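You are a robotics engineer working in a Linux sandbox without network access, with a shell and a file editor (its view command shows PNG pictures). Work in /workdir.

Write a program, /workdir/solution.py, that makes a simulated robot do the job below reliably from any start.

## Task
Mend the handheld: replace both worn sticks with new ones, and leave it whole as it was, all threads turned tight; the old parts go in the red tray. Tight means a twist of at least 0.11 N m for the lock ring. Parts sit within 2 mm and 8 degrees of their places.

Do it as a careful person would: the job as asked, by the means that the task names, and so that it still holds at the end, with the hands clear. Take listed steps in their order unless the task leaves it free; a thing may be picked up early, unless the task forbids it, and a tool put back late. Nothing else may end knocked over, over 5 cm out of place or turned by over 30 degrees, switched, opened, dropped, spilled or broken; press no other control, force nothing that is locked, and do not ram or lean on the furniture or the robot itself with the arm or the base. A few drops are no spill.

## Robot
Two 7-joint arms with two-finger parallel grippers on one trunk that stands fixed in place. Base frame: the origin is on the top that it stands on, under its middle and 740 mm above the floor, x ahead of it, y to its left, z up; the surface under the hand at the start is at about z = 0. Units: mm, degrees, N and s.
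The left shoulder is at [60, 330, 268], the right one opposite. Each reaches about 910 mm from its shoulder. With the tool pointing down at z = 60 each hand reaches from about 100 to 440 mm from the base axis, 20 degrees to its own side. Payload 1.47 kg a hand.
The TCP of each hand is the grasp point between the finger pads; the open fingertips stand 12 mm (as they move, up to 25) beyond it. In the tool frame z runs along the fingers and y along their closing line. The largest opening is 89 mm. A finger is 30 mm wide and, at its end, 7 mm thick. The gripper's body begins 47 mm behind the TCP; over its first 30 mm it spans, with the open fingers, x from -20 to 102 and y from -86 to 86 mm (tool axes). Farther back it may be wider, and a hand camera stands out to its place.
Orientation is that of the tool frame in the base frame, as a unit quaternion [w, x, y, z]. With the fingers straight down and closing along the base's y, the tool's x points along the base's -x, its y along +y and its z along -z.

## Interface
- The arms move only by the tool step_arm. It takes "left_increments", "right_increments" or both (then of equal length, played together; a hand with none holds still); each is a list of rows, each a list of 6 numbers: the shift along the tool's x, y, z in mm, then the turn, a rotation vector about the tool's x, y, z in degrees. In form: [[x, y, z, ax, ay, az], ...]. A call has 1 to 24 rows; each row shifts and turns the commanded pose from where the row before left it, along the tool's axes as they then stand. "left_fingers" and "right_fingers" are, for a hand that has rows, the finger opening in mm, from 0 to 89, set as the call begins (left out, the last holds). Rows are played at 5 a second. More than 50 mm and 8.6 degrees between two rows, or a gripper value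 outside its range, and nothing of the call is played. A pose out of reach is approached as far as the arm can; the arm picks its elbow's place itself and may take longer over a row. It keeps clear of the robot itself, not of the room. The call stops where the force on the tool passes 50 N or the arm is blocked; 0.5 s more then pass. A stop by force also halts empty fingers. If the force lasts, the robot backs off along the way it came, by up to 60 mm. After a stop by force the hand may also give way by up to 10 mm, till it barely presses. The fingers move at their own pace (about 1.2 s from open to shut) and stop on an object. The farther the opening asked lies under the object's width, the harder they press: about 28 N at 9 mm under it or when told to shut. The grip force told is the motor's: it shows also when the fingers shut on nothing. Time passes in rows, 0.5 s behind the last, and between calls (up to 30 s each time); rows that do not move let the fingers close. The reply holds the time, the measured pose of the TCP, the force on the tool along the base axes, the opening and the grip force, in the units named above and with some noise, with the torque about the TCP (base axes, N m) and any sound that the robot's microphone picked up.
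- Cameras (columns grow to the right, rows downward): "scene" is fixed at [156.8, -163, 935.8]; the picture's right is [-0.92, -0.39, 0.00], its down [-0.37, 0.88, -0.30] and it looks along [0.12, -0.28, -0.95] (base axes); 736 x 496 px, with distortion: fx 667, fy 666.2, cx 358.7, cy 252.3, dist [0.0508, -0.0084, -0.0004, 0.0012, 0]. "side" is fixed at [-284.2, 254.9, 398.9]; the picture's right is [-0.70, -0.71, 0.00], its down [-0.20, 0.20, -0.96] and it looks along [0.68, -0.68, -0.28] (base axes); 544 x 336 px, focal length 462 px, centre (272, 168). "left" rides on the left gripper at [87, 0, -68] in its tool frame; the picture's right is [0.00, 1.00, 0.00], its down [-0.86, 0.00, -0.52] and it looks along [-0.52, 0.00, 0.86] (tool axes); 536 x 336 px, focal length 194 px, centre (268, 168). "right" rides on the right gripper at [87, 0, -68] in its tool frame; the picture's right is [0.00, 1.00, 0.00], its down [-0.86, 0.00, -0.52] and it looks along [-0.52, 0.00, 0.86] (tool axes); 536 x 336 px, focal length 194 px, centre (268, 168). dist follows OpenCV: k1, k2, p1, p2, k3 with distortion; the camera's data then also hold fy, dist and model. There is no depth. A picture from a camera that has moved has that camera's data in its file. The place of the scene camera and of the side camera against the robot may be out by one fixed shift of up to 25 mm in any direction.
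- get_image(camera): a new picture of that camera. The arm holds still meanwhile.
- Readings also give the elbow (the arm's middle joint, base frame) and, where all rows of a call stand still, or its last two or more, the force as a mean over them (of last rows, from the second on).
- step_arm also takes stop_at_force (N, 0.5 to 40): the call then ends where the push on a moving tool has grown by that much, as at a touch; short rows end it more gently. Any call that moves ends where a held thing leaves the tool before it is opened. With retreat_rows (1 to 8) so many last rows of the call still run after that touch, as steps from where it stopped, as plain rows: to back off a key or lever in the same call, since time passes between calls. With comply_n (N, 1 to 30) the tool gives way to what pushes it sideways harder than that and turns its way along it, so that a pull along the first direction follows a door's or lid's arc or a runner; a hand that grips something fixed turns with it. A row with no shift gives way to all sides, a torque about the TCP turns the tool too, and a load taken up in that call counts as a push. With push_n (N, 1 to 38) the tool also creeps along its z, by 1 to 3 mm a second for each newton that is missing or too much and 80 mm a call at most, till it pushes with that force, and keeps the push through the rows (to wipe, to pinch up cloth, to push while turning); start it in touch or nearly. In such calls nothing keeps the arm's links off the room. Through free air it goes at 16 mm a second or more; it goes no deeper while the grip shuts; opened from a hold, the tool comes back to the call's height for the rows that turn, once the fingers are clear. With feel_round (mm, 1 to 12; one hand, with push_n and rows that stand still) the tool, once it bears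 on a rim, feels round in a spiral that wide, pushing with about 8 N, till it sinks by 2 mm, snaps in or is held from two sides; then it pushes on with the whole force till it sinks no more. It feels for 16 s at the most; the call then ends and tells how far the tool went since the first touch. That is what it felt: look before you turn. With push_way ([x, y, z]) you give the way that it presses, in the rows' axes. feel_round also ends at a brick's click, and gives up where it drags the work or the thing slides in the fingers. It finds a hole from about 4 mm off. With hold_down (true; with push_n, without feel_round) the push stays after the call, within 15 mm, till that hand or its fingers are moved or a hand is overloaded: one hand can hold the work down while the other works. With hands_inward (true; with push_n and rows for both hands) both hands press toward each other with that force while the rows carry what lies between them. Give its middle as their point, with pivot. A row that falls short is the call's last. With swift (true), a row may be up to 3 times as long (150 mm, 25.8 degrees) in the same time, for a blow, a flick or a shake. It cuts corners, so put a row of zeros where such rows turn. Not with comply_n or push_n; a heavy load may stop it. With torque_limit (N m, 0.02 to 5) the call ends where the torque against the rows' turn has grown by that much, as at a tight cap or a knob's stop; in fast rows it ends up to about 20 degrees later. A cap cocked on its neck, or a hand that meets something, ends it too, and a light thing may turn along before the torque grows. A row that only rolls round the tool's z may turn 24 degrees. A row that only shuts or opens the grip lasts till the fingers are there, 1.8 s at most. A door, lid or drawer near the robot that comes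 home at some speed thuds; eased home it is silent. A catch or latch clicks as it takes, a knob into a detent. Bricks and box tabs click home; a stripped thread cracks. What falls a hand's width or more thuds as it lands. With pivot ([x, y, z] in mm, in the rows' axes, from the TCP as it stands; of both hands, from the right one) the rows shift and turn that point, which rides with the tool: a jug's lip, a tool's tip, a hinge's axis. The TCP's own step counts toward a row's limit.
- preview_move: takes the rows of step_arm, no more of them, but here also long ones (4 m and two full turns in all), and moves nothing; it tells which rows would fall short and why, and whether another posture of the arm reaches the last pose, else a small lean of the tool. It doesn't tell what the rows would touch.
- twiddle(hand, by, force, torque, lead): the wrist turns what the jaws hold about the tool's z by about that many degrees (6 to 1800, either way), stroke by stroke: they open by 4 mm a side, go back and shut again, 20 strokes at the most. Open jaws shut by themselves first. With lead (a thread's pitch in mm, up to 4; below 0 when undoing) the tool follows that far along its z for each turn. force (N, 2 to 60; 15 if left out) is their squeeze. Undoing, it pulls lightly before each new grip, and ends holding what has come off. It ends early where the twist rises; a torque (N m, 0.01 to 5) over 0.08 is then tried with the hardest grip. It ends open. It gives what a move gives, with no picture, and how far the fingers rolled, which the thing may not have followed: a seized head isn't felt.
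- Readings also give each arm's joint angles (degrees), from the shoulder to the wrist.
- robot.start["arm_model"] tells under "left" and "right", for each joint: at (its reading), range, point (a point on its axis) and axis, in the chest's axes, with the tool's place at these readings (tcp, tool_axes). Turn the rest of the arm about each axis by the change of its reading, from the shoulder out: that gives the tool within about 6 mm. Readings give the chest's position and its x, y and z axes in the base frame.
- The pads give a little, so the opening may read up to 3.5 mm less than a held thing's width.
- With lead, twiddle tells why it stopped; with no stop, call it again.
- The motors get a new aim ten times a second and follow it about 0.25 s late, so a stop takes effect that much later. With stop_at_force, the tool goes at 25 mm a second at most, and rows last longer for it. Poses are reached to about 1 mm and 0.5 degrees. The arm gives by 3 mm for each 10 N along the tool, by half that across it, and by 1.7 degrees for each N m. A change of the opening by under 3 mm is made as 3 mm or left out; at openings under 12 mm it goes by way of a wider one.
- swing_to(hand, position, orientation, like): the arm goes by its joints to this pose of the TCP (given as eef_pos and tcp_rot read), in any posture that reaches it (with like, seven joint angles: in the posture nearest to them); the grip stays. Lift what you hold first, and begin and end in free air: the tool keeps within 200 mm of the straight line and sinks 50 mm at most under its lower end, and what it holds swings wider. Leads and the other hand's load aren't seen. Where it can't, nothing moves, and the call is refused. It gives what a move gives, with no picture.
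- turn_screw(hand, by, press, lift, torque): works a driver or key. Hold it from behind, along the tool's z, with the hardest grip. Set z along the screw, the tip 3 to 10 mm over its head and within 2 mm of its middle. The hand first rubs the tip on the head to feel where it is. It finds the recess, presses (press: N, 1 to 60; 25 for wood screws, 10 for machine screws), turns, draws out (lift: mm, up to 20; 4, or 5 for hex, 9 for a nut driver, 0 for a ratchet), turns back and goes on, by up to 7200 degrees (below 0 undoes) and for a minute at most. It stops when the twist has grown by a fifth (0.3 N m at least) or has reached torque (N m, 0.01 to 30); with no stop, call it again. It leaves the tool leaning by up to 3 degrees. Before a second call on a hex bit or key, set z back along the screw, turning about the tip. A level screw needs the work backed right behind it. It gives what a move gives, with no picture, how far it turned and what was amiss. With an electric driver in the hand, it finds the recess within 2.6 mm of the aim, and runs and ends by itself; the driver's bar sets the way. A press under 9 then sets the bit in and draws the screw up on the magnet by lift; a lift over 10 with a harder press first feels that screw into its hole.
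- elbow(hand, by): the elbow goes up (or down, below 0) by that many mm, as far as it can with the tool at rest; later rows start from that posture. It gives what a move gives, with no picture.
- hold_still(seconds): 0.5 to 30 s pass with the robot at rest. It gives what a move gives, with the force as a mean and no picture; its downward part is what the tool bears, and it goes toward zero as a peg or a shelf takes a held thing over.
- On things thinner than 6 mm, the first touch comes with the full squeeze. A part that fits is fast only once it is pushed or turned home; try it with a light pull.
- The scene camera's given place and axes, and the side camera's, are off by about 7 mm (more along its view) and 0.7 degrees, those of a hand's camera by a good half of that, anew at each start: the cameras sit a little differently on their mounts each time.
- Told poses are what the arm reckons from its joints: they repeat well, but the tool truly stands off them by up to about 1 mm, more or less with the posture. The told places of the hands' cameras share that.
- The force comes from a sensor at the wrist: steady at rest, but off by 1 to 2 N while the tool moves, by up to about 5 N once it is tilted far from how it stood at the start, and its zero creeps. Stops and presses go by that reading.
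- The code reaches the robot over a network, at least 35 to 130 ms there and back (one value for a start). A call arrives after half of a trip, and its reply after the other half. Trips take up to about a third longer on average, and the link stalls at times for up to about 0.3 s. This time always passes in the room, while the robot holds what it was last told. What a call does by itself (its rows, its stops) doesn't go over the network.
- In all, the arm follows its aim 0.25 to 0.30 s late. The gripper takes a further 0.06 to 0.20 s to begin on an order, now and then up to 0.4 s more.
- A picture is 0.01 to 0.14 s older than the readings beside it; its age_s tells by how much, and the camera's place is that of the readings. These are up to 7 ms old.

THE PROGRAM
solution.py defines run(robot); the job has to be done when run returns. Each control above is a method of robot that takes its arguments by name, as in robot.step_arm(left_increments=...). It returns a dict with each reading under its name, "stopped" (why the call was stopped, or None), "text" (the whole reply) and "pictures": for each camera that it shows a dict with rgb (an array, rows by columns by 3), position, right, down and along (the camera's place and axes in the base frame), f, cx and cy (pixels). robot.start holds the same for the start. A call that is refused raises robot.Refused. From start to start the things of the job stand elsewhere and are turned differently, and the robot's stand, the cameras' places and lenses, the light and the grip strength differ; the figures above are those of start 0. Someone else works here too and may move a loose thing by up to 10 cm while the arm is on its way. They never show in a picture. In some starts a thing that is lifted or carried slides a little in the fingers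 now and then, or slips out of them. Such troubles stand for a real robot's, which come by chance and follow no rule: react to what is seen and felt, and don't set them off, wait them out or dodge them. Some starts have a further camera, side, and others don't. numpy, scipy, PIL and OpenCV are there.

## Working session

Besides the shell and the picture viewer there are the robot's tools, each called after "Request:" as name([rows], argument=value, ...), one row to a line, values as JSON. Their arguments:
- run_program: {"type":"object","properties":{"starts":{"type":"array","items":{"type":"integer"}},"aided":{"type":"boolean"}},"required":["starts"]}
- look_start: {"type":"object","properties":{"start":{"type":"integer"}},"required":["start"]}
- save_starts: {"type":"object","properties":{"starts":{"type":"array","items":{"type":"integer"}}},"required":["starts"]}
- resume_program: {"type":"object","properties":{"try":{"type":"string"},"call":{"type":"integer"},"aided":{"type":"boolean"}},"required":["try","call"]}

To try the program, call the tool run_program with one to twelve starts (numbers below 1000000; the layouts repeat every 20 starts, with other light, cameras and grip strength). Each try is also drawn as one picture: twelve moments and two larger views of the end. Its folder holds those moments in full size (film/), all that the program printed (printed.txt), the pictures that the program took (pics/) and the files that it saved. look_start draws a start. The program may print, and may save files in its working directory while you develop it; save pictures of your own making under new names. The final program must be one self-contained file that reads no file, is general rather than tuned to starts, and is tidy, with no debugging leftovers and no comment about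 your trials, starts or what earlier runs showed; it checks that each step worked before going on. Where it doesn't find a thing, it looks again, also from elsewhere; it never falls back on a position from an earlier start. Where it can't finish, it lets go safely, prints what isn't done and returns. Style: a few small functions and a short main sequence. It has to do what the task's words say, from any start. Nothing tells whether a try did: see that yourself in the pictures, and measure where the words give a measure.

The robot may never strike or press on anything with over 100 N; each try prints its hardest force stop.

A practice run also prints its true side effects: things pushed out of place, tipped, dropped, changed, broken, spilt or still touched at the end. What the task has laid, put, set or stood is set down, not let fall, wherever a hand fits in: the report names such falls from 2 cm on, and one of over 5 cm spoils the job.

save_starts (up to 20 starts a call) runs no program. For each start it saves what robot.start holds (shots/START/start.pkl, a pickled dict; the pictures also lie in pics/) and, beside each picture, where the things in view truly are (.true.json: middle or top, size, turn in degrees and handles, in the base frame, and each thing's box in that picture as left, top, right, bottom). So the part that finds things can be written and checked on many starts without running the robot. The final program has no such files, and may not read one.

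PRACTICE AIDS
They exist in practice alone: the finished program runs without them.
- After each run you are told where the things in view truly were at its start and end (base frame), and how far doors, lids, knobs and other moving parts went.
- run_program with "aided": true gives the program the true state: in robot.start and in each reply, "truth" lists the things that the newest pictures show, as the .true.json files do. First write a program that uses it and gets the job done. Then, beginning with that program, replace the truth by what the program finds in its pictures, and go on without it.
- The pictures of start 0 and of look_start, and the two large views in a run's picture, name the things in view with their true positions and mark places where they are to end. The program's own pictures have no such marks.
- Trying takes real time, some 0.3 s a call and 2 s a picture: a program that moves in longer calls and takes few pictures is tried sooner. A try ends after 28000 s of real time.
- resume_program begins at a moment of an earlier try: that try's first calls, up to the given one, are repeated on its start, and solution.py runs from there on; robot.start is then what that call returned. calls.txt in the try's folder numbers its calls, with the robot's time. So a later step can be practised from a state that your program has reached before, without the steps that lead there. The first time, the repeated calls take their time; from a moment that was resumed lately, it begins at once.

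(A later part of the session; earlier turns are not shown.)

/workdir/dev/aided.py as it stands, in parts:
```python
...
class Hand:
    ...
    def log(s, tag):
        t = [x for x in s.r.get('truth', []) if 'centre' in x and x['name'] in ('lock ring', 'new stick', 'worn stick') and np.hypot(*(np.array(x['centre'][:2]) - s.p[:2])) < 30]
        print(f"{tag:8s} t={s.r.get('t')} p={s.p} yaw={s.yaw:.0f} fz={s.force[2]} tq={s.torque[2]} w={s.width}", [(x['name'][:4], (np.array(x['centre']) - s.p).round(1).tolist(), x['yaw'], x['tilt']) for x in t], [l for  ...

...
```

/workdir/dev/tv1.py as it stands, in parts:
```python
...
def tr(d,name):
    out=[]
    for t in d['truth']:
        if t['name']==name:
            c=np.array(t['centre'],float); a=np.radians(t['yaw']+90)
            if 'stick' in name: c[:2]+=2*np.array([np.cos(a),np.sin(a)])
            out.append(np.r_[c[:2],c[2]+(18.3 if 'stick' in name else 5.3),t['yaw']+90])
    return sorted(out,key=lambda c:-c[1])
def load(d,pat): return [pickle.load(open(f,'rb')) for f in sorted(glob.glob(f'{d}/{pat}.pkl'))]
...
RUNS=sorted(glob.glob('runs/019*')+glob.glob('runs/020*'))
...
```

```bash
cd /workdir; cat > dev/main.py <<'E'
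"""Replaces both sticks of the handheld, working with the right hand and the camera on it.

Lengths are in mm and angles in degrees. A part's place is the middle of its top face.
"""
from collections import namedtuple
from itertools import chain, combinations

import cv2
import numpy as np
from scipy.optimize import least_squares
from scipy.spatial.transform import Rotation as Rot

SHOULDER = np.array([60.0, -330.0])
WORK_POSTURE = np.array([110.0, 35.0, -122.0, 138.0, -148.0, -68.0, -30.0])
HAND_BALLS = np.array([[0, 0, -140, 55], [0, 60, -55, 35], [0, -60, -55, 35],
                       [87, 0, -68, 30], [0, 25, 5, 25], [0, -25, 5, 25]], float)
LOOKOUTS = ((50, 0, 0), (70, 20, -175), (20, 110, -110), (20, -60, -90))  # x, y from the work, yaw
HOVER = 85
STILL = [[0] * 6] * 3

SOCKET_GAP = 168
COLLAR_TOP, RING_TIGHT, RING_PARKED, CAP_SEATED, CAP_IN_TRAY = 32, 38, 11, 50.5, 40.5
CAP_OFFSET = np.array([-0.5, 1.3])  # from the stick's axis, with its flat toward +x
PITCH = 1.5
TIGHT = 0.22  # N m, twice what is asked


class Setback(Exception):
    """A step did not work out."""


# ---------------------------------------------------------------- geometry

def direction(vector):
    return np.degrees(np.arctan2(vector[1], vector[0]))


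def turned(vector, angle):
    return Rot.from_euler('z', angle, degrees=True).apply([*vector, 0])[:2]


def apart(a, b):
    return np.hypot(a[0] - b[0], a[1] - b[1])


def pointing_down(yaw):
    return Rot.from_euler('z', yaw, degrees=True).as_matrix() @ np.diag([-1.0, 1.0, -1.0])


def outward(xy):
    """The yaw that puts the camera on the far side of the hand, where the arm has most room."""
    return direction(xy[:2] - SHOULDER) - 180


def grid(centre, half, step):
    ticks = np.arange(-half, half + step / 2, step)
    return np.dstack(np.meshgrid(ticks, ticks, indexing='ij')) + centre[:2]


# ---------------------------------------------------------------- seeing

def lightness(rgb):
    return np.log(np.maximum(rgb @ np.float32([0.3, 0.3, 0.4]), 0) + 15)


def blueness(rgb):
    return (rgb[..., 2] - rgb[..., 0]) / 50


def red(rgb):
    return rgb[..., 0] > 1.9 * rgb[..., 1] + 10


def green(rgb):
    return (rgb[..., 1] > 1.15 * rgb[..., 0] + 5) & (rgb[..., 1] > rgb[..., 2])


# edges: (radius, sign of the shade's step outward); depth: TCP over the top face when gripped
Kind = namedtuple('Kind', 'name shade edges opening width depth carry')
RING = Kind('lock ring', lightness, ((21.7, -1), (11.3, 1)), 56, 43, 16.5, 86)
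STICK = Kind('stick', blueness, ((9.2, -1),), 36, 18, 14.5, 100)
COLLAR = Kind('socket', lightness, ((18.7, -1), (14.8, 1)), 36, None, None, None)


class View:
    """A picture of the hand's camera; mount holds the shift and turn of its true seat."""

    def __init__(self, picture, mount):
        self.rgb, self.mount = picture['rgb'].astype(np.float32), mount
        self.told_place = np.array(picture['position'], float)
        self.told_axes = np.array([picture['right'], picture['down'], picture['along']], float)
        self.focal, self.middle = picture['f'], np.array([picture['cx'], picture['cy']]) - 0.5

    @property
    def eye(self):
        return self.told_place + self.mount[:3] @ self.told_axes

    def pixel(self, points):
        axes = Rot.from_rotvec(self.mount[3:], degrees=True).as_matrix() @ self.told_axes
        local = (points - self.eye) @ axes.T
        return self.middle + self.focal * local[..., :2] / np.maximum(local[..., 2:], 1)

    def sample(self, xy, z):
        """The colours seen at a 2-D array of points on the level z."""
        where = self.pixel(np.dstack([xy, np.full(xy.shape[:2], z)])).astype(np.float32)
        return cv2.remap(self.rgb, where, None, cv2.INTER_CUBIC)


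def circles(view, kind, centre, reach):
    """Scores and places of the likeliest parts of a kind on centre's level, best first."""
    xy = grid(centre, reach + 26, 1)
    slope = np.dstack(np.gradient(cv2.GaussianBlur(kind.shade(view.sample(xy, centre[2])), (0, 0), 0.7)))
    slope /= np.linalg.norm(slope, axis=-1, keepdims=True) + 0.04
    around = grid(np.zeros(2), 24, 1)
    far = np.linalg.norm(around, axis=-1, keepdims=True) + 1e-6
    bands = [(np.exp(-(far - radius) ** 2), sign) for radius, sign in kind.edges]
    kernel = np.mean([sign * band / band.sum() for band, sign in bands], 0) * around / far
    score = sum(cv2.filter2D(slope[..., i], -1, kernel[..., i]) for i in (0, 1))[26:-26, 26:-26]
    peaks = (score > 0.4) & (score == cv2.dilate(score, np.ones((21, 21))))
    found = [(value, np.r_[place, centre[2]]) for value, place in zip(score[peaks], xy[26:-26, 26:-26][peaks])]
    return sorted(found, key=lambda hit: -hit[0])


def fit_edges(view, kind, place):
    """Moves a part's place until its round edges fit the picture."""
    angles = np.linspace(0, 2 * np.pi, 72, endpoint=False)
    rays, along = np.c_[np.cos(angles), np.sin(angles)], np.arange(-2, 2.01, 0.2)
    fit = np.r_[place[:2], [radius for radius, _ in kind.edges]]
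    for _ in range(3):
        rows, offsets, weights = [], [], []
        for i, (_, sign) in enumerate(kind.edges):
            profile = kind.shade(view.sample(fit[:2] + rays[:, None] * (fit[2 + i] + along)[:, None], place[2]))
            rise = np.maximum(sign * np.gradient(profile, 0.2, axis=1), 0) ** 3 * np.exp(-(along / 1.6) ** 2) + 1e-9
            rows.append(np.c_[rays, np.tile(np.eye(len(kind.edges))[i], (len(rays), 1))])
            offsets.append(rise @ along / rise.sum(1))
            weights.append(np.minimum(np.cbrt(rise.max(1)) / 0.15, 1))
        rows, offsets, weights = map(np.concatenate, (rows, offsets, weights))
        fit += least_squares(lambda x: weights * (rows @ x - offsets), 0 * fit, loss='soft_l1', f_scale=0.2).x
    return np.r_[fit[:2], place[2]]


def spot(view, kind, guess, reach):
    found = circles(view, kind, guess, reach)
    return fit_edges(view, kind, found[0][1]) if found else None


Tray = namedtuple('Tray', 'middle angle whole')


def see_tray(view, colour, around):
    """The largest patch of a tray's colour, with the direction of its long side; or None."""
    xy = grid(around, 260, 1)
    mask = cv2.morphologyEx(colour(view.sample(xy, 14)).astype(np.uint8), cv2.MORPH_OPEN, np.ones((3, 3)))
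    outlines = cv2.findContours(mask.T.copy(), cv2.RETR_EXTERNAL, cv2.CHAIN_APPROX_SIMPLE)[0]
    outline = max(outlines, key=cv2.contourArea, default=None)
    if outline is None or cv2.contourArea(outline) < 1500:
        return None
    middle, size, angle = cv2.minAreaRect(outline)
    whole = 108 < max(size) < 132 and 64 < min(size) < 90
    return Tray(xy[0, 0] + middle, angle + 90 * (size[0] < size[1]), whole)


# ---------------------------------------------------------------- the hand

class Hand:
    """One gripper, moved in the base frame with its fingers pointing down."""

    def __init__(self, robot, side):
        self.robot, self.side = robot, side
        self.mount, self.load, self.source = np.zeros(6), None, None
        self.read(robot.start, anew=True)

    def read(self, reply, anew):
        self.place = np.array(reply[self.side + '_eef_pos'], float)
        self.width, self.stopped = reply[self.side + '_grip_width'], reply['stopped']
        self.force, self.twist = reply[self.side + '_ft_force'][2], reply[self.side + '_ft_torque'][2]
        if anew or self.stopped:
            self.aim = self.place
            self.axes = Rot.from_quat(np.roll(reply[self.side + '_tcp_rot'], -1)).as_matrix()

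    @property
    def yaw(self):
        return (direction(-self.axes[:, 0]) - 60) % 360 - 300

    def step(self, rows, fingers=None, **options):
        rows = np.array(rows, float)
        if fingers is not None:
            options[self.side + '_fingers'] = fingers
        reply = self.robot.step_arm(**{self.side + '_increments': rows.tolist()}, **options)
        for row in rows:
            self.aim = self.aim + self.axes @ row[:3]
            self.axes = self.axes @ Rot.from_rotvec(row[3:], degrees=True).as_matrix()
        self.read(reply, anew='push_n' in options)
        if self.load and (abs(self.width - self.load.width) > 5 or 'left the tool' in (self.stopped or '')):
            lost, self.load = self.load, None
            raise Setback(f'the {lost.name} is not in the fingers')
        if self.stopped and 'asked' not in self.stopped:
            raise Setback(self.stopped)

    def go(self, xy, z, yaw=None, pace=30, **options):
        goal, yaw = np.r_[xy[:2], z], self.yaw if yaw is None else yaw
        count = int(np.ceil(max(np.linalg.norm(goal - self.aim) / pace, abs(yaw - self.yaw) / 8, 1)))
        points = np.linspace(self.aim, goal, count + 1)
        frames = [self.axes] + [pointing_down(a) for a in np.linspace(self.yaw, yaw, count + 1)[1:]]
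        rows = [[*(a.T @ (q - p)), *Rot.from_matrix(a.T @ b).as_rotvec(degrees=True)]
                for p, q, a, b in zip(points, points[1:], frames, frames[1:])]
        for first in range(0, count, 24):
            self.step(rows[first:first + 24], **options)
            if self.stopped:
                break

    def lift(self, z, **options):
        self.go(self.aim, z, **options)

    def touch(self, xy, z):
        """Goes gently down toward z and tells the height at which it stopped."""
        self.go(xy, z, pace=2.5, stop_at_force=2.5)
        return self.place[2]

    def roll(self, angle, pace, sink=0, **options):
        count = max(int(np.ceil(abs(angle) / pace)), 1)
        self.step(STILL[:1] + [[0, 0, sink / count, 0, 0, angle / count]] * count, **options)

    def release(self, kind):
        self.load = None
        self.step(STILL[:1], kind.opening)

    def grasp(self, kind):
        self.load, self.source = kind, (self.aim, self.yaw)
        self.step(STILL[:1], kind.width - 13)

    def look(self):
        return View(self.robot.get_image(camera=self.side)['pictures'][self.side], self.mount)


# ---------------------------------------------------------------- getting the arms into place

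def forward(start, angles):
    """Joint points, TCP and tool axes of the right arm for each row of joint angles."""
    model, points = start['arm_model']['right'], []
    turn, shift = np.tile(np.eye(3), (len(angles), 1, 1)), np.tile(start['chest position'], (len(angles), 1))
    for i, (point, axis) in enumerate(zip(np.array(model['point']), np.array(model['axis']))):
        points.append(turn @ point + shift)
        turn = turn @ Rot.from_rotvec(np.outer(angles[:, i] - model['at'][i], axis), degrees=True).as_matrix()
        shift = points[-1] - turn @ point
    return np.stack(points, 1), turn @ model['tcp'] + shift, turn @ np.array(model['tool_axes']).T


def off_segment(points, a, b):
    share = np.clip(((points - a) * (b - a)).sum(-1) / ((b - a) ** 2).sum(-1), 0, 1)
    return np.linalg.norm(points - a - share[..., None] * (b - a), axis=-1)


def clearances(start, angles):
    """Gaps from balls along the arm to the walls, the bench, the leaflet and the robot itself."""
    joints, tcp, axes = forward(start, angles)
    shoulder, elbow, wrist = joints[:, 1:2], joints[:, 3:4], joints[:, 4:5]
    hand = tcp[:, None] + HAND_BALLS[:, :3] @ axes.transpose(0, 2, 1)
    balls = np.concatenate([elbow, (elbow + wrist) / 2, wrist, hand], 1)
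    radii = np.r_[135, 110, 100, HAND_BALLS[:, 3]]
    x, y, z = balls.transpose(2, 0, 1)
    leaflet = np.maximum(z - 270, 0.81 * (355 - x) + 0.59 * z)
    mast = off_segment(balls, np.array([20.0, 0, 0]), np.array([-120.0, 0, 900])) - 15
    room = np.stack([y + 495, 120 - y, 645 - x, z - 90, leaflet, mast], 1) - radii
    own = np.min([off_segment(hand, shoulder, joints[:, 2:3]), off_segment(hand, shoulder, shoulder * [1, 1, 0]),
                  np.linalg.norm(hand - shoulder, axis=-1) - 20], 0)
    return np.hstack([room.reshape(len(angles), -1), own - 70 - radii[3:]])


def plan_postures(start, angles, random):
    """Postures that lead from these joint angles to the work posture, clear of the room."""
    low, high = np.array(start['arm_model']['right']['range']).T
    least = np.minimum(clearances(start, angles[None])[0] - 3, 15)

    def cost(postures):
        path = np.concatenate([np.linspace(a, b, 12) for a, b in zip(postures, postures[1:])])
        lack = np.maximum(least - clearances(start, path), 0).max(1)
        return lack.sum() + 10 * lack.max() + 0.02 * np.linalg.norm(np.diff(postures, axis=0), axis=1).sum()

    best = np.linspace(angles, WORK_POSTURE, 5)
    lowest = cost(best)
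    for _ in range(1500):
        trial = best.copy()
        change = random.normal(0, random.choice([4, 15, 40]), (3, 7)) * (random.random((3, 7)) < 0.3)
        trial[1:-1] = np.clip(trial[1:-1] + change, low + 10, high - 10)
        if (value := cost(trial)) < lowest:
            best, lowest = trial, value
    return best[1:]


def unfold(robot, hand):
    """Moves the left hand aside and brings the right arm to a posture that reaches all the work."""
    left = Hand(robot, 'left')
    left.go(left.aim - [30, 0, 0], 350)
    left.go([330, 300], 350)
    hand.release(RING)
    angles, random = np.array(robot.start['right_joint angles']), np.random.default_rng(0)
    for _ in range(5):
        postures = plan_postures(robot.start, angles, random)
        try:
            for posture, _, tcp, axes in zip(postures, *forward(robot.start, postures)):
                reply = robot.swing_to(hand='right', position=tcp.tolist(), like=posture.tolist(),
                                       orientation=np.roll(Rot.from_matrix(axes).as_quat(), 1).tolist())
                hand.read(reply, anew=True)
                angles = np.array(reply['right_joint angles'])
                if hand.stopped:
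                    break
        except robot.Refused:
            continue
        if np.abs(angles - WORK_POSTURE).max() < 45:
            return hand.lift(hand.aim[2])
    raise Setback('the right arm did not reach its work posture')


# ---------------------------------------------------------------- finding things

class Bench:
    """The sockets, the direction of their keys, and where each lock ring was seen last."""

    def __init__(self, rings):
        self.rings = sorted(rings, key=lambda ring: -ring[1])
        self.sockets = [ring[:2] for ring in self.rings]
        self.middle = np.mean(self.sockets, 0)
        self.key = direction(self.sockets[0] - self.sockets[1]) - 90


def lookouts(hand, middle):
    """Pictures of the whole work from above, from one side after another."""
    hand.lift(max(hand.aim[2], 120))
    for x, y, yaw in sorted(LOOKOUTS, key=lambda lookout: abs(lookout[2] - hand.yaw) > 120 or lookout[2] == 0 > hand.yaw + 60):
        hand.go(middle + [x, y], 200, yaw, fingers=RING.opening)
        yield hand.look()


def locate(hand, kind, guess):
    """Hovers over a part and crosses the sight lines of two pictures; None if it isn't there."""
    place, across, sums = guess, np.zeros((3, 3)), np.zeros(3)
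    for yaw in sorted(outward(guess) + np.array([-45, 45]), key=lambda yaw: abs(yaw - hand.yaw)):
        hand.go(place, max(HOVER, guess[2] + 35), yaw, fingers=kind.opening)
        view = hand.look()
        place = spot(view, kind, place, 15)
        if place is None:
            return None
        line = (place - view.eye) / np.linalg.norm(place - view.eye)
        across += np.eye(3) - np.outer(line, line)
        sums += view.eye - line * (line @ view.eye)
    return np.linalg.solve(across, sums)


def sightings(view, bench, kind, levels):
    """Likely places of parts of a kind on and around the handheld, best first."""
    hits = [hit for z in levels for hit in circles(view, kind, np.r_[bench.middle, z], 240)]
    places = [place for _, place in sorted(hits, key=lambda hit: -hit[0])]
    return [place for place in places if -130 < place[0] - bench.middle[0] < 180 and place[1] > -465]


def calibrate(hand, view, rings):
    """Works out the camera's true seat from pictures of one ring, and with it both rings' places."""
    seen = [(view, i, view.pixel(fit_edges(view, RING, ring))) for i, ring in enumerate(rings)]
    rings = np.array(rings)

    def misfit(values):
        hand.mount[:], rings[:, :2] = values[:6], values[6:].reshape(2, 2)
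        errors = [view.pixel(rings[i]) - pixel for view, i, pixel in seen]
        return np.r_[np.concatenate(errors) / 0.5, hand.mount / [4, 4, 4, 0.5, 0.5, 0.5]]

    for yaw, z, shift in ((60, HOVER, 0), (0, 140, 0), (-45, HOVER, 0), (0, HOVER, 50), (45, HOVER, 0)):
        hand.go(rings[0, :2] + [shift / 2, -shift], z, outward(rings[0]) + yaw)
        view = hand.look()
        place = spot(view, RING, rings[0], 25)
        if place is not None:
            seen.append((view, 0, view.pixel(place)))
            misfit(least_squares(misfit, np.r_[hand.mount, rings[:, :2].ravel()], loss='soft_l1').x)
    return rings if len(seen) >= 6 else None


def survey(hand):
    """Finds the handheld by its two lock rings."""
    middle = hand.aim[:2] - LOOKOUTS[0][:2]
    for view in lookouts(hand, middle):
        found = [place for _, place in circles(view, RING, np.r_[middle, RING_TIGHT], 240)]
        pairs = [pair for pair in combinations(found, 2) if abs(apart(*pair) - SOCKET_GAP) < 15]
        rings = calibrate(hand, view, sorted(pairs[0], key=lambda ring: -ring[1])) if pairs else None
        if rings is not None:
            return Bench(rings)
    raise Setback('the handheld was not found')


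def find_ring(hand, bench, side):
    """Looks where the ring was, then all round."""
    views = lookouts(hand, bench.middle)
    others = (place for view in views for place in sightings(view, bench, RING, (RING_PARKED, 25, RING_TIGHT, 55))[:4])
    for guess in chain([bench.rings[side]], others):
        if apart(guess, bench.rings[1 - side]) > 25 and (ring := locate(hand, RING, guess)) is not None:
            bench.rings[side] = ring
            return ring
    raise Setback('a lock ring was not found')


def find_tray(hand, bench, colour):
    for view in lookouts(hand, bench.middle):
        tray = see_tray(view, colour, bench.middle + [100, 0])
        if tray and tray.whole:
            return tray
    raise Setback(f'the {colour.__name__} tray was not found')


def find_new_stick(hand, bench):
    """The place of a standing new stick, and the direction of its flat, which faces along the tray's width."""
    for view in lookouts(hand, bench.middle):
        tray = see_tray(view, green, bench.middle + [100, 0])
        flat = bench.key + ((tray.angle - bench.key) % 180 - 90 if tray else 0)
        for guess in sightings(view, bench, STICK, (CAP_IN_TRAY,))[:4]:
            if min(apart(guess, socket) for socket in bench.sockets) > 30:
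                cap = locate(hand, STICK, guess)
                if cap is not None and abs(cap[2] - CAP_IN_TRAY) < 7:
                    return cap, flat
    raise Setback('no standing new stick was found')


def parking_spot(hand, bench, side):
    """A free place on the bench beside the handheld's left end."""
    hand.go(bench.sockets[0] + [30, 40], RING.carry, outward(bench.sockets[0]) + 50)
    wish = bench.middle + turned([-22, 174], bench.key)
    xy = grid(wish, 200, 2)
    rgb = hand.look().sample(xy, 8)
    ahead, left = np.moveaxis((xy - bench.middle) @ np.c_[turned([1, 0], bench.key), turned([0, 1], bench.key)], -1, 0)
    taken = cv2.medianBlur((red(rgb) | green(rgb) | (blueness(rgb) > 0.5)).astype(np.uint8), 3) > 0
    taken |= (np.abs(ahead + 12) < 63) & (np.abs(left) < 131)
    taken |= np.linalg.norm(xy - bench.rings[1 - side][:2], axis=-1) < 22
    room = 2 * cv2.distanceTransform((~taken).astype(np.uint8), cv2.DIST_L2, 5)
    worth = np.minimum(room, 44) - 0.08 * np.linalg.norm(xy - wish, axis=-1)
    worth[(left > 188) | (left < 140) | (ahead > 120) | (ahead < -70) | (np.linalg.norm(xy, axis=-1) < 165)] = 0
    return xy.reshape(-1, 2)[worth.argmax()]


def place_in_tray(hand, tray):
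    """Looks at the red tray from close by and picks its emptier end."""
    middle = tray.middle
    for swivel in (30, 0, 45, -20):
        hand.go(middle - [40, 0], STICK.carry, outward(middle) + swivel)
        view = hand.look()
        tray = see_tray(view, red, middle)
        middle = tray.middle if tray else middle
        if tray and tray.whole:
            ends = [middle + turned([shift, 0], tray.angle) for shift in (-25, 25)]
            return max(ends, key=lambda end: bare_red(view, end))
    raise Setback('the red tray is not where it was')


def bare_red(view, xy):
    return red(view.sample(grid(xy, 14, 1), 6)).mean()


# ---------------------------------------------------------------- handling parts

def reach_round(hand, kind, place, yaws):
    """Lowers the open fingers round a part, at the first yaw at which nothing is in their way."""
    z, above = place[2] + kind.depth, max(HOVER, place[2] + 35)
    for yaw in yaws:
        hand.go(place, above, yaw, fingers=kind.opening)
        hand.lift(z + 18)
        if hand.touch(place, z) < z + 3:
            return
        hand.lift(above)
    raise Setback(f'the fingers do not fit round the {kind.name}')


def pick(hand, kind, place, yaws):
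    reach_round(hand, kind, place, yaws)
    hand.grasp(kind)
    hand.lift(max(kind.carry, hand.aim[2] + 20), pace=10)


def set_down(hand, xy, z):
    """Lowers the held part until it rests, with the TCP near z, and lets go."""
    kind = hand.load
    hand.lift(z + 20)
    if hand.touch(xy, z - 8) > z + 9 and hand.touch(xy, z - 8) > z + 9:
        raise Setback(f'something is in the way of the {kind.name}')
    hand.release(kind)
    hand.lift(HOVER)


def feel_in(hand, xy, rim, spacing):
    """Tries xy, then places round it, until the held part sinks past the TCP height rim."""
    offsets = [turned([lap * spacing, 0], angle) for lap in (1, 2) for angle in np.arange(0, 360, 60 / lap)]
    for offset in [np.zeros(2)] + offsets:
        hand.go(xy + offset, max(rim, hand.place[2] - 4 if hand.stopped else 0) + 7)
        if hand.touch(xy + offset, rim - 22) < rim - 5:
            return
    raise Setback(f'the {hand.load.name} does not go in')


def let_go(hand):
    """Puts back whatever is held and lifts the hand clear."""
    if hand.load:
        kind, (place, yaw) = hand.load, hand.source
        if apart(hand.aim, place) > 3:
            hand.lift(kind.carry)
            hand.go(place, kind.carry, yaw)
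        hand.touch(place, min(place[2], hand.aim[2]) - 3)
        hand.release(kind)
    elif hand.width < 52 and hand.aim[2] < HOVER - 5:
        hand.release(RING if hand.width > 39 else STICK)
    hand.lift(max(HOVER, hand.aim[2]))


def comes_free(hand):
    """Draws the held part up a little; if it still hangs on the handheld, puts it back down."""
    hand.step(STILL)
    before = hand.force
    hand.step([[0, 0, -3, 0, 0, 0]] + STILL)
    if hand.force > before - 1.6:
        return True
    hand.step([[0, 0, 3, 0, 0, 0]])
    return False


def unscrew(hand, socket):
    """Turns a ring off its thread, a quarter at a time, and lifts it over the stick."""
    reach_round(hand, RING, np.r_[socket, RING_TIGHT], [outward(socket) - 45])
    for stroke in range(14):
        hand.roll(-90, 15, -PITCH / 4, fingers=30)
        if stroke >= 7:
            hand.grasp(RING)
            if comes_free(hand):
                return hand.lift(RING.carry, pace=8)
            hand.load = None
        hand.roll(90, 22.5, fingers=52)
    raise Setback('a lock ring does not come off')


def screw_on(hand, socket):
    """Turns a ring that rests on its thread until the twist is reached; tells how far it went."""
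    first, total, snug = outward(socket) + 45, 0, False
    for stroke in range(14):
        hand.step(STILL[:1], 52)
        hand.go(socket, RING_TIGHT + 18)
        hand.roll(-30 * round((first - hand.yaw) / 30), 22.5)
        before = hand.yaw
        if snug:
            hand.step(STILL[:1], 30)
            while hand.twist < TIGHT and before - hand.yaw < 60:
                hand.step([[0, 0, 0, 0, 0, 3]] + STILL)
            if hand.twist >= TIGHT:
                return total + before - hand.yaw
        else:
            push = {'push_n': 2} if stroke == 0 else {}
            hand.roll(90, 15 if 0 < stroke < 6 else 9, PITCH / 4, fingers=30, torque_limit=0.1, **push)
        snug = hand.stopped or hand.twist > 0.07
        total += before - hand.yaw
    raise Setback('a lock ring does not get tight')


def wiggle(hand, swivel):
    """Presses lightly on the held stick while it circles and swivels, so that its key drops in."""
    phase = np.linspace(0, 2 * np.pi, 23)
    radius = 1.5 * np.sin(phase / 2)
    path = np.c_[radius * np.cos(3 * phase), radius * np.sin(3 * phase), np.zeros((23, 3)), swivel * np.sin(phase)]
    hand.step(np.r_[np.diff(path, axis=0), STILL[:2]], push_n=3)


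# ---------------------------------------------------------------- the steps of the job

def take_off_ring(hand, bench, side):
    """Ends with the ring lying flat on the bench, whether it was on its thread or has fallen."""
    for _ in range(3):
        ring = find_ring(hand, bench, side)
        if ring[2] < RING_PARKED + 2.5:
            return ring
        if apart(ring, bench.sockets[side]) < 4 and ring[2] < RING_TIGHT + 7:
            unscrew(hand, ring[:2])
        else:
            pick(hand, RING, ring, outward(ring) + np.array([0, 45, -45, 90]))
        xy = parking_spot(hand, bench, side)
        hand.go(xy, RING.carry, outward(xy))
        bench.rings[side] = np.r_[xy, RING_PARKED]
        set_down(hand, xy, RING_PARKED + RING.depth + 2)
    raise Setback('a lock ring does not lie flat')


def find_socket(hand, bench, side):
    collar = locate(hand, COLLAR, np.r_[bench.sockets[side], COLLAR_TOP])
    if collar is None or abs(collar[2] - COLLAR_TOP) > 4:
        raise Setback('the open socket was not seen')
    bench.sockets[side] = collar[:2]
    return collar[:2]


def bin_worn_stick(hand, bench, side):
    tray = find_tray(hand, bench, red)
    socket = find_socket(hand, bench, side)
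    cap = np.r_[socket + turned(CAP_OFFSET, bench.key), CAP_SEATED]
    pick(hand, STICK, cap, [outward(socket) + 35])
    xy = place_in_tray(hand, tray)
    hand.go(xy, STICK.carry)
    set_down(hand, xy, CAP_IN_TRAY + STICK.depth)
    if bare_red(hand.look(), xy) > 0.75:
        raise Setback('the worn stick is not seen in the red tray')


def fit_new_stick(hand, bench, side):
    socket = find_socket(hand, bench, side)
    seat, yaw = np.r_[socket + turned(CAP_OFFSET, bench.key), CAP_SEATED], outward(socket) + 35
    if spot(hand.look(), STICK, seat, 10) is None:
        cap, flat = find_new_stick(hand, bench)
        pick(hand, STICK, cap, [yaw + flat - bench.key])
        hand.go(seat, STICK.carry, yaw)
        feel_in(hand, seat[:2], 82.5, 1.2)
        hand.release(STICK)
        hand.lift(HOVER)
    for swivel in (5, 10, 20, None):
        cap = locate(hand, STICK, seat)
        if cap is not None and cap[2] < CAP_SEATED + 2.3:
            return
        if cap is None or swivel is None:
            raise Setback('a new stick is not seated')
        reach_round(hand, STICK, cap, [yaw])
        hand.grasp(STICK)
        wiggle(hand, swivel)
        hand.release(STICK)
        hand.lift(HOVER)


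def fit_ring(hand, bench, side):
    socket = find_socket(hand, bench, side) if bench.rings[side][2] < 20 else bench.sockets[side]
    ring = take_off_ring(hand, bench, side)
    pick(hand, RING, np.r_[ring[:2], RING_PARKED], outward(ring) + np.array([0, 45, -45, 90]))
    hand.go(socket, RING.carry, outward(socket) + 45)
    bench.rings[side] = np.r_[socket, RING_TIGHT]
    feel_in(hand, socket + turned(CAP_OFFSET, bench.key) / 3, 72, 1.5)
    hand.load = None
    total = screw_on(hand, socket)
    hand.release(RING)
    hand.lift(HOVER)
    if total < 540 or find_ring(hand, bench, side)[2] > RING_TIGHT + 2:
        raise Setback('a lock ring went tight before it was down')


def persist(step, hand, bench, side):
    """Does a step, beginning it afresh after a setback."""
    for _ in range(4):
        try:
            return step(hand, bench, side)
        except Setback as setback:
            print(f'{step.__name__}: {setback}')
            let_go(hand)
    raise Setback(f'{step.__name__} failed')


def run(robot):
    hand = Hand(robot, 'right')
    steps = [(step, side) for step in (take_off_ring, bin_worn_stick, fit_new_stick, fit_ring) for side in (0, 1)]
    try:
        unfold(robot, hand)
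        bench = survey(hand)
        while steps:
            persist(steps[0][0], hand, bench, steps[0][1])
            steps.pop(0)
        print('Both sticks are replaced and both lock rings are tight.')
    except (Setback, robot.Refused) as trouble:
        print(f'Stopped: {trouble}. Not done:', ', '.join(f'{step.__name__} ({("left", "right")[side]})' for step, side in steps))
    try:
        let_go(hand)
        hand.lift(max(hand.aim[2], 160))
    except (Setback, robot.Refused) as trouble:
        print(f'The hand could not be lifted clear: {trouble}')
E
cat > dev/tv2.py <<'E'
import sys; sys.path.insert(0,'dev')
from tv1 import load,tr,RUNS,pickle,np
import main as m, time
np.set_printoptions(precision=1,suppress=True,linewidth=200)
M=pickle.load(open('dev/mounts.pk','rb'))
for d in RUNS:
    print('==',d)
    x0=load(d,'01_ov0')[0]; rings=tr(x0,'lock ring'); b=m.Bench([r[:3] for r in rings])
    T={t['name']:t for t in x0['truth'] if 'centre' in t}
    for name in ['01_ov0','02_ov1','04_ov3','05_ov4','19_red','24_red','47_end']:
        x=load(d,name)[0]; v=m.View(x['pic'],M[d]*(name!='01_ov0')); t0=time.time()
        s=f'{name:7s}'
        if 'red' not in name:
            r=m.circles(v,m.RING,np.r_[b.middle,38],240); s+=' R '+' '.join(f'{a:.2f}/{min(m.apart(p,q) for q in rings):.0f}' for a,p in r[:4])
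            ns=tr(x,'new stick'); r=m.circles(v,m.STICK,np.r_[b.middle,40.5],240); r=[(a,p) for a,p in r if p[0]-b.middle[0]<180]
            s+=' | S '+' '.join(f'{a:.2f}/{min([m.apart(p,q) for q in ns]+[999]):.0f}' for a,p in r[:5])
        for c in (m.red,m.green):
            t=m.see_tray(v,c,b.middle+[100,0]); g=T[c.__name__+' tray']
            s+=f' | {c.__name__} '+(f"{t.middle-g['centre'][:2]} {(t.angle-g['yaw']+90)%180-90:.1f} {t.whole}" if t else 'none')
        print(s,f'{time.time()-t0:.1f}s')
E
python3 dev/tv2.py
```

```text
== runs/019_start13
01_ov0  R 0.77/2 0.72/3 | S 0.90/1 0.90/2 0.53/92 0.47/81 0.41/40 | red [ 2.  -2.9] -0.5 True | green [ 0.5 -5.3] 0.6 True 0.2s
02_ov1  R 0.72/1 | S 0.51/279 0.44/72 0.43/89 0.41/37 | red [-0.1 -1.2] -0.5 True | green none 0.1s
04_ov3  R 0.73/0 0.66/0 | S 0.91/2 0.91/1 0.45/241 0.43/140 0.42/63 | red [ 0.8 -1.1] -0.4 True | green [ 1.8 -1.3] 0.4 True 0.1s
05_ov4  R 0.73/1 | S 0.58/8 0.50/237 0.46/227 0.42/69 0.42/138 | red [-0.3 -0.7] -0.3 True | green [ -1.5 -39. ] -87.0 False 0.1s
19_red  | red [ 0.2 -2.1] -0.5 True | green none 0.0s
24_red  | red [-0.3 -1.4] -0.3 True | green none 0.0s
47_end  R 0.70/1 0.69/1 | S 0.90/12 0.87/10 0.62/116 0.59/126 0.54/112 | red [ 0.7 -0.9] -0.2 True | green [ 1.9 -1. ] 0.3 True 0.1s
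== runs/019_start2
01_ov0  R 0.74/3 0.57/9 | S 0.89/12 0.87/11 0.58/91 0.52/79 0.52/239 | red [-5.1 -5.9] 0.1 True | green [ -5.8 -12.9] -0.2 True 0.1s
02_ov1  R 0.69/0 | S 0.51/294 0.45/247 0.41/41 | red [ 0.1 -0.3] -0.3 True | green none 0.1s
04_ov3  R 0.69/1 0.64/0 | S 0.91/2 0.89/3 0.53/256 0.53/84 0.49/202 | red [ 0.6 -1.6] -0.3 True | green [-10.4  -6. ] 1.0 False 0.1s
05_ov4  R 0.73/0 | S 0.90/2 0.54/260 0.48/205 0.43/150 0.41/88 | red [ 0.1 -0.6] 0.5 True | green [  8.2 -28.8] 89.4 False 0.1s
19_red  | red [-0.3 -1.9] 0.0 True | green [ 0.2 -2.8] 0.3 True 0.0s
24_red  | red [-0.1 -1.7] 0.0 True | green [ 0.4 -2.9] 0.4 True 0.0s
47_end  R 0.73/1 0.66/1 | S 0.90/9 0.85/7 0.61/141 0.53/60 0.52/165 | red [ 1.3 -1.2] -1.0 True | green [-11.1  -6.2] 1.4 False 0.1s
== runs/020_start10
01_ov0  R 0.79/4 0.68/4 | S 0.89/4 0.89/4 0.63/109 0.57/162 0.51/33 | red [ 1.9 -2.3] 0.4 True | green [-0.5 -5.5] 0.0 True 0.1s
02_ov1  R 0.72/1 0.69/1 | S 0.91/2 0.90/2 0.55/184 0.52/165 0.50/178 | red [-3.5  3.2] 0.4 True | green [-3.  -7.5] 0.0 False 0.1s
04_ov3  R 0.68/1 0.67/2 | S 0.90/3 0.88/2 0.53/219 0.53/162 0.51/216 | red [-2.4  2. ] 0.2 True | green [-1.  -0.5] 0.0 True 0.1s
05_ov4  R 0.66/1 0.64/2 | S 0.90/2 0.89/2 0.62/134 0.51/178 0.45/219 | red [-4.2  4.2] 0.1 True | green [-3.   0.5] 0.0 True 0.1s
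19_red  | red [-2.4  0.2] -0.0 True | green none 0.0s
24_red  | red [-1.2 -0.8] -0.0 True | green [ -1.5 -31.5] -90.0 False 0.0s
47_end  R 0.57/30 0.51/108 0.43/12 | S 0.76/37 0.67/14 0.66/24 0.59/41 0.58/188 | red [-2.   2.4] -0.0 True | green [-1.  0.] 0.0 True 0.1s
== runs/020_start3
01_ov0  R 0.75/3 0.66/5 | S 0.86/1 0.85/2 0.65/184 0.55/36 0.52/38 | red [-0.5 -6.1] 0.5 True | green [-4.1 -2.9] 0.6 True 0.1s
02_ov1  R 0.75/1 0.73/0 | S 0.88/2 0.87/2 0.54/108 0.50/187 0.44/250 | red [0.1 4.6] 0.7 True | green [-2.9  1.3] 0.6 True 0.1s
04_ov3  R 0.72/1 0.69/0 | S 0.49/269 0.46/183 0.44/150 0.44/212 0.43/115 | red [1. 2.] 0.2 True | green [-29.8 -13.1] 26.2 False 0.1s
05_ov4  R 0.65/0 0.65/0 | S 0.89/2 0.87/2 0.52/82 0.49/187 0.49/234 | red [23.1 28.4] 37.8 False | green [-3.3  2.4] 0.6 True 0.1s
19_red  | red [-0.2 -0.7] -0.0 True | green [ -4.4 -18.1] 0.8 False 0.0s
24_red  | red [ 0.1 -0.9] 0.2 True | green [ -4.2 -17.7] 0.8 False 0.0s
47_end  R 0.70/0 0.70/0 | S 0.90/5 0.83/8 0.59/122 0.57/128 0.55/125 | red [0.7 2.2] 0.1 True | green [-30.4 -12.4] 26.2 False 0.1s
== runs/020_start4
01_ov0  R 0.74/6 0.71/6 | S 0.88/6 0.88/5 0.59/140 0.49/38 0.46/40 | red [-2.2 -4.1] 0.6 True | green [-7.5 -5.1] 1.2 True 0.1s
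02_ov1  R 0.71/0 | S 0.67/4 0.49/224 0.48/294 0.47/143 0.45/81 | red [-1.  1.] 0.6 True | green [  8.  -27.8] -89.8 False 0.1s
04_ov3  R 0.73/2 0.64/0 | S 0.49/248 0.48/92 0.47/190 0.46/5 0.45/160 | red [-1.1  0.4] 0.2 True | green [-16.9  -6.3] 0.6 False 0.1s
05_ov4  R 0.75/0 | S 0.89/3 0.53/181 0.46/261 0.44/218 0.41/141 | red [-1.3  1.1] 0.6 True | green [  2.2 -13.9] 0.6 False 0.1s
19_red  | red [-1.6 -0.8] 0.6 True | green none 0.0s
24_red  | red [-1.3 -0.9] 0.6 True | green none 0.0s
47_end  R 0.73/1 0.70/1 | S 0.90/10 0.86/7 0.59/146 0.58/107 0.49/60 | red [-1.   0.5] 0.6 True | green [-17.7  -6.4] -1.4 False 0.1s
== runs/020_start5
01_ov0  R 0.72/7 0.70/7 | S 0.89/4 0.88/5 0.66/75 0.54/221 0.48/33 | red [ 4.4 -1.5] 1.2 True | green [ 1.5 -6. ] 0.5 True 0.1s
02_ov1  R 0.76/1 0.76/1 | S 0.74/3 0.51/246 0.47/314 0.46/149 0.45/149 | red [-0.   0.4] 0.8 True | green [  3.5 -35.2] -89.5 False 0.1s
04_ov3  R 0.73/1 0.73/1 | S 0.50/243 0.47/274 0.46/145 0.42/82 0.42/165 | red [0.3 1. ] 0.8 True | green [-27.2  -8.6] 11.1 False 0.1s
05_ov4  R 0.76/1 0.73/1 | S 0.89/1 0.51/202 0.49/278 0.46/149 0.46/146 | red [0.5 1. ] 2.0 True | green [  1.1 -21.3] 0.5 False 0.1s
19_red  | red [-0.7 -1.5] 0.5 True | green none 0.0s
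24_red  | red [-0.9 -1.4] 0.4 True | green none 0.0s
47_end  R 0.72/1 0.50/87 | S 0.90/6 0.79/6 0.66/121 0.56/125 0.52/124 | red [0.5 0.7] 1.0 True | green [-25.8  -7.6] 11.0 False 0.1s
== runs/020_start6
01_ov0  R 0.71/4 0.64/6 | S 0.88/9 0.78/11 0.66/140 0.61/45 0.55/48 | red [-7.4 -0.9] 0.5 True | green [-12.5  -2.3] 0.4 True 0.1s
02_ov1  R 0.67/2 | S 0.50/137 0.48/235 0.47/22 0.46/327 0.45/115 | red [-2.1  1.8] 0.3 True | green [  2. -42.] 80.0 False 0.1s
04_ov3  R 0.76/2 0.69/1 | S 0.52/287 0.52/106 0.51/268 0.49/176 0.45/223 | red [-1.4  0.7] 0.6 True | green none 0.1s
05_ov4  R 0.73/2 | S 0.90/3 0.51/196 0.49/296 0.47/111 0.44/198 | red [-1.8  2.2] 0.7 True | green [  0.3 -23.5] -89.9 False 0.1s
19_red  | red [-1.3  0. ] 0.4 True | green none 0.0s
24_red  | red [-1.3  0. ] 0.6 True | green none 0.0s
47_end  R 0.73/1 0.69/1 | S 0.91/8 0.85/5 0.60/106 0.59/124 0.52/140 | red [-1.1  1.2] 0.0 True | green none 0.1s
== runs/020_start7
01_ov0  R 0.70/3 0.67/2 | S 0.91/3 0.90/3 0.66/107 0.58/145 0.54/32 | red [0.3 0.9] -0.0 True | green [-1.9  0.2] -0.1 True 0.1s
02_ov1  R 0.70/0 0.66/1 | S 0.92/2 0.91/1 0.57/169 0.45/159 0.45/90 | red [-0.8  1. ] 0.2 True | green [-1.7  0.6] -0.6 True 0.1s
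04_ov3  R 0.67/1 0.66/1 | S 0.47/86 0.45/154 0.44/229 0.43/154 0.40/30 | red [ 2.1 -0.2] 0.1 True | green [-17.8  -6.2] 0.4 False 0.1s
05_ov4  R 0.66/1 0.54/1 | S 0.92/2 0.91/1 0.53/128 0.46/157 0.44/239 | red [0.4 7.1] -0.0 True | green [-1.3  1.3] -0.4 True 0.1s
19_red  | red [ 0.3 -1.2] -0.3 True | green [ -7.7 -11.7] 1.1 False 0.0s
24_red  | red [ 0.5 -0.8] -0.4 True | green [ -6.6 -12. ] 1.0 False 0.0s
47_end  R 0.69/1 0.61/1 | S 0.91/4 0.86/8 0.66/113 0.60/113 0.57/133 | red [1.2 1.3] -0.1 True | green [-16.9  -9.8] 0.8 False 0.1s
== runs/020_start8
01_ov0  R 0.71/2 0.61/5 | S 0.88/6 0.88/5 0.67/137 0.54/207 0.51/33 | red [-3.3  1.8] 0.0 True | green [-7.2 -6.6] -0.4 True 0.1s
02_ov1  R 0.67/2 | S 0.66/1 0.49/310 0.48/239 0.45/132 0.43/118 | red [-1.5  2.5] -0.2 True | green [-13.1 -29.8] -89.4 False 0.1s
04_ov3  R 0.75/1 0.69/1 | S 0.49/277 0.49/250 0.46/80 0.46/162 0.43/122 | red [-4.   0.6] -0.3 True | green none 0.1s
05_ov4  R 0.72/1 | S 0.91/2 0.58/195 0.50/280 0.44/127 0.44/47 | red [-1.   3.1] -0.5 True | green [ -8.5 -15.5] -0.4 False 0.1s
19_red  | red [-1.2 -0.4] -0.2 True | green none 0.0s
24_red  | red [-0.3 -0.8] 0.1 True | green none 0.0s
47_end  R 0.71/1 0.69/1 | S 0.91/6 0.86/4 0.63/98 0.53/136 0.49/137 | red [-4.5 -0.1] -0.1 True | green none 0.1s
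== runs/020_start9
01_ov0  R 0.70/0 0.67/1 | S 0.89/1 0.74/10 0.64/115 0.52/36 0.47/170 | red [-2. -1.] 0.0 True | green [-3. -4.] 0.0 True 0.1s
02_ov1  R 0.72/1 0.65/0 | S 0.89/0 0.49/67 0.42/192 0.41/265 | red [ 0.5 -2.5] 0.0 True | green [ -0.5 -20. ] 0.0 False 0.1s
04_ov3  R 0.75/1 0.71/1 | S 0.67/3 0.43/65 0.42/148 0.42/217 0.41/138 | red [ 2.2 -2.7] -0.7 True | green [-6.5 -1. ] 0.0 False 0.1s
05_ov4  R 0.71/1 0.70/1 | S 0.90/1 0.89/1 0.54/148 0.43/63 0.41/236 | red [ 1. -1.] 0.0 True | green [-0.5 -6. ] 0.0 False 0.1s
19_red  | red [ 0. -2.] 0.0 True | green [ 1.5 -3. ] 0.0 True 0.1s
24_red  | red [ 0.  -2.5] 0.0 True | green [ 1.5 -3. ] 0.0 True 0.0s
47_end  R 0.70/0 0.67/2 | S 0.91/4 0.83/6 0.61/114 0.56/114 0.53/127 | red [ 2.2 -2.6] -0.6 True | green [-6. -2.] 0.0 False 0.1s
```

```bash
cd /workdir; python3 - <<'E'
s=open('dev/main.py').read()
s=s.replace("""# edges: (radius, sign of the shade's step outward); depth: TCP over the top face when gripped
Kind = namedtuple('Kind', 'name shade edges opening width depth carry')
RING = Kind('lock ring', lightness, ((21.7, -1), (11.3, 1)), 56, 43, 16.5, 86)
STICK = Kind('stick', blueness, ((9.2, -1),), 36, 18, 14.5, 100)
COLLAR = Kind('socket', lightness, ((18.7, -1), (14.8, 1)), 36, None, None, None)""",
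"""# edges: (radius, sign of the shade's step outward); least: lowest score that counts as seen;
# depth: height of the TCP over the top face when gripped; carry: its height when carrying
Kind = namedtuple('Kind', 'name shade edges least opening width depth carry')
RING = Kind('lock ring', lightness, ((21.7, -1), (11.3, 1)), 0.42, 56, 43, 16.5, 86)
STICK = Kind('stick', blueness, ((9.2, -1),), 0.6, 36, 18, 14.5, 100)
COLLAR = Kind('socket', lightness, ((18.7, -1), (14.8, 1)), 0.36, 36, None, None, None)""")
s=s.replace("(score > 0.4) &","(score > kind.least) &")
s=s.replace("""    for offset in [np.zeros(2)] + offsets:
        hand.go(xy + offset, max(rim, hand.place[2] - 4 if hand.stopped else 0) + 7)
        if hand.touch(xy + offset, rim - 22) < rim - 5:
            return
""","""    z = rim + 2
    for offset in [np.zeros(2)] + offsets:
        hand.go(xy + offset, z + 5)
        z = hand.touch(xy + offset, rim - 22)
        if z < rim - 5:
            return
""")
s=s.replace("LOOKOUTS = ((50, 0, 0), (70, 20, -175), (20, 110, -110), (20, -60, -90))","LOOKOUTS = ((70, 20, -175), (20, 110, -110), (20, -60, -90), (50, 0, 0))")
s=s.replace("""    for x, y, yaw in sorted(LOOKOUTS, key=lambda lookout: abs(lookout[2] - hand.yaw) > 120 or lookout[2] == 0 > hand.yaw + 60):
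""","""    for x, y, yaw in LOOKOUTS[::-1] if hand.yaw > -30 else LOOKOUTS:
""")
s=s.replace("hand.aim[:2] - LOOKOUTS[0][:2]","hand.aim[:2] - LOOKOUTS[-1][:2]")
s=s.replace("""    return [place for place in places if -130 < place[0] - bench.middle[0] < 180 and place[1] > -465]""",
"""    return [p for p in places if -130 < p[0] - bench.middle[0] < 180 and -465 < p[1] < bench.middle[1] + 225]""")
open('dev/main.py','w').write(s)
E
cat > dev/wrap.py <<'E'


# ======================= DEV ONLY
import pickle, functools
np.set_printoptions(precision=1, suppress=True, linewidth=250)
_S = dict(n=0, hand=None, fn=[], r={})
_read, _look = Hand.read, Hand.look
def _rd(self, reply, anew):
    _read(self, reply, anew)
    if self.side == 'right': _S['hand'], _S['r'] = self, reply
    snd = [l for l in reply['text'].split('\n') if 'sound' in l.lower()]
    if snd or (self.stopped and 'asked' not in self.stopped): _log(f'!! {self.stopped} {snd}')
Hand.read = _rd
def _lk(self):
    r = self.robot.get_image(camera='right'); _S['n'] += 1; _S['r'] = r
    pickle.dump(dict(pic=r['pictures']['right'], p=self.place, R=self.axes, w=self.width, truth=r.get('truth'), mount=self.mount.copy()), open(f"{_S['n']:03d}_{_S['fn'][-1] if _S['fn'] else 'x'}.pkl", 'wb'))
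    return View(r['pictures']['right'], self.mount)
Hand.look = _lk
def _near(p):
    out = []
    for x in _S['r'].get('truth') or []:
        if 'centre' in x and x['name'] in ('lock ring', 'new stick', 'worn stick') and apart(x['centre'], p) < 25:
            out.append(f"{x['name'][:4]}{np.array(x['centre']) - [p[0], p[1], 0]}y{x['yaw']:.0f}t{x['tilt']}")
    return ' '.join(out)
def _log(msg, p=None):
    h = _S['hand']
    print(f"{_S['r'].get('t'):6.1f} #{_S['n']:03d} {'.' * len(_S['fn'])}{msg} | p={h.place} yaw={h.yaw:.0f} w={h.width} fz={h.force} tq={h.twist} | {_near(h.place if p is None else p)}")
def _traced(f, name):
    @functools.wraps(f)
    def g(*a, **k):
        _S['fn'].append(name)
        try: r = f(*a, **k)
        except Exception as e:
            _S['fn'].pop(); _log(f'{name} RAISED {e!r}'); raise
        _S['fn'].pop()
        kind = next((x.name[:4] for x in a if isinstance(x, Kind)), '')
        _log(f"{name} {kind} -> {r if not isinstance(r, Bench) else (r.sockets, r.key, a[0].mount)}", r if name == 'locate' and r is not None else None)
        return r
    return g
for _n in 'unfold survey locate find_tray find_new_stick parking_spot place_in_tray pick set_down let_go comes_free unscrew screw_on wiggle take_off_ring bin_worn_stick fit_new_stick fit_ring'.split():
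    globals()[_n] = _traced(globals()[_n], _n)
Hand.touch = _traced(Hand.touch, 'touch')
_run = run
def run(robot):
    _run(robot); print(' ' * 2100)
E
cat dev/main.py dev/wrap.py > solution.py; python3 -c "import solution"
```

```text
(no output)
```

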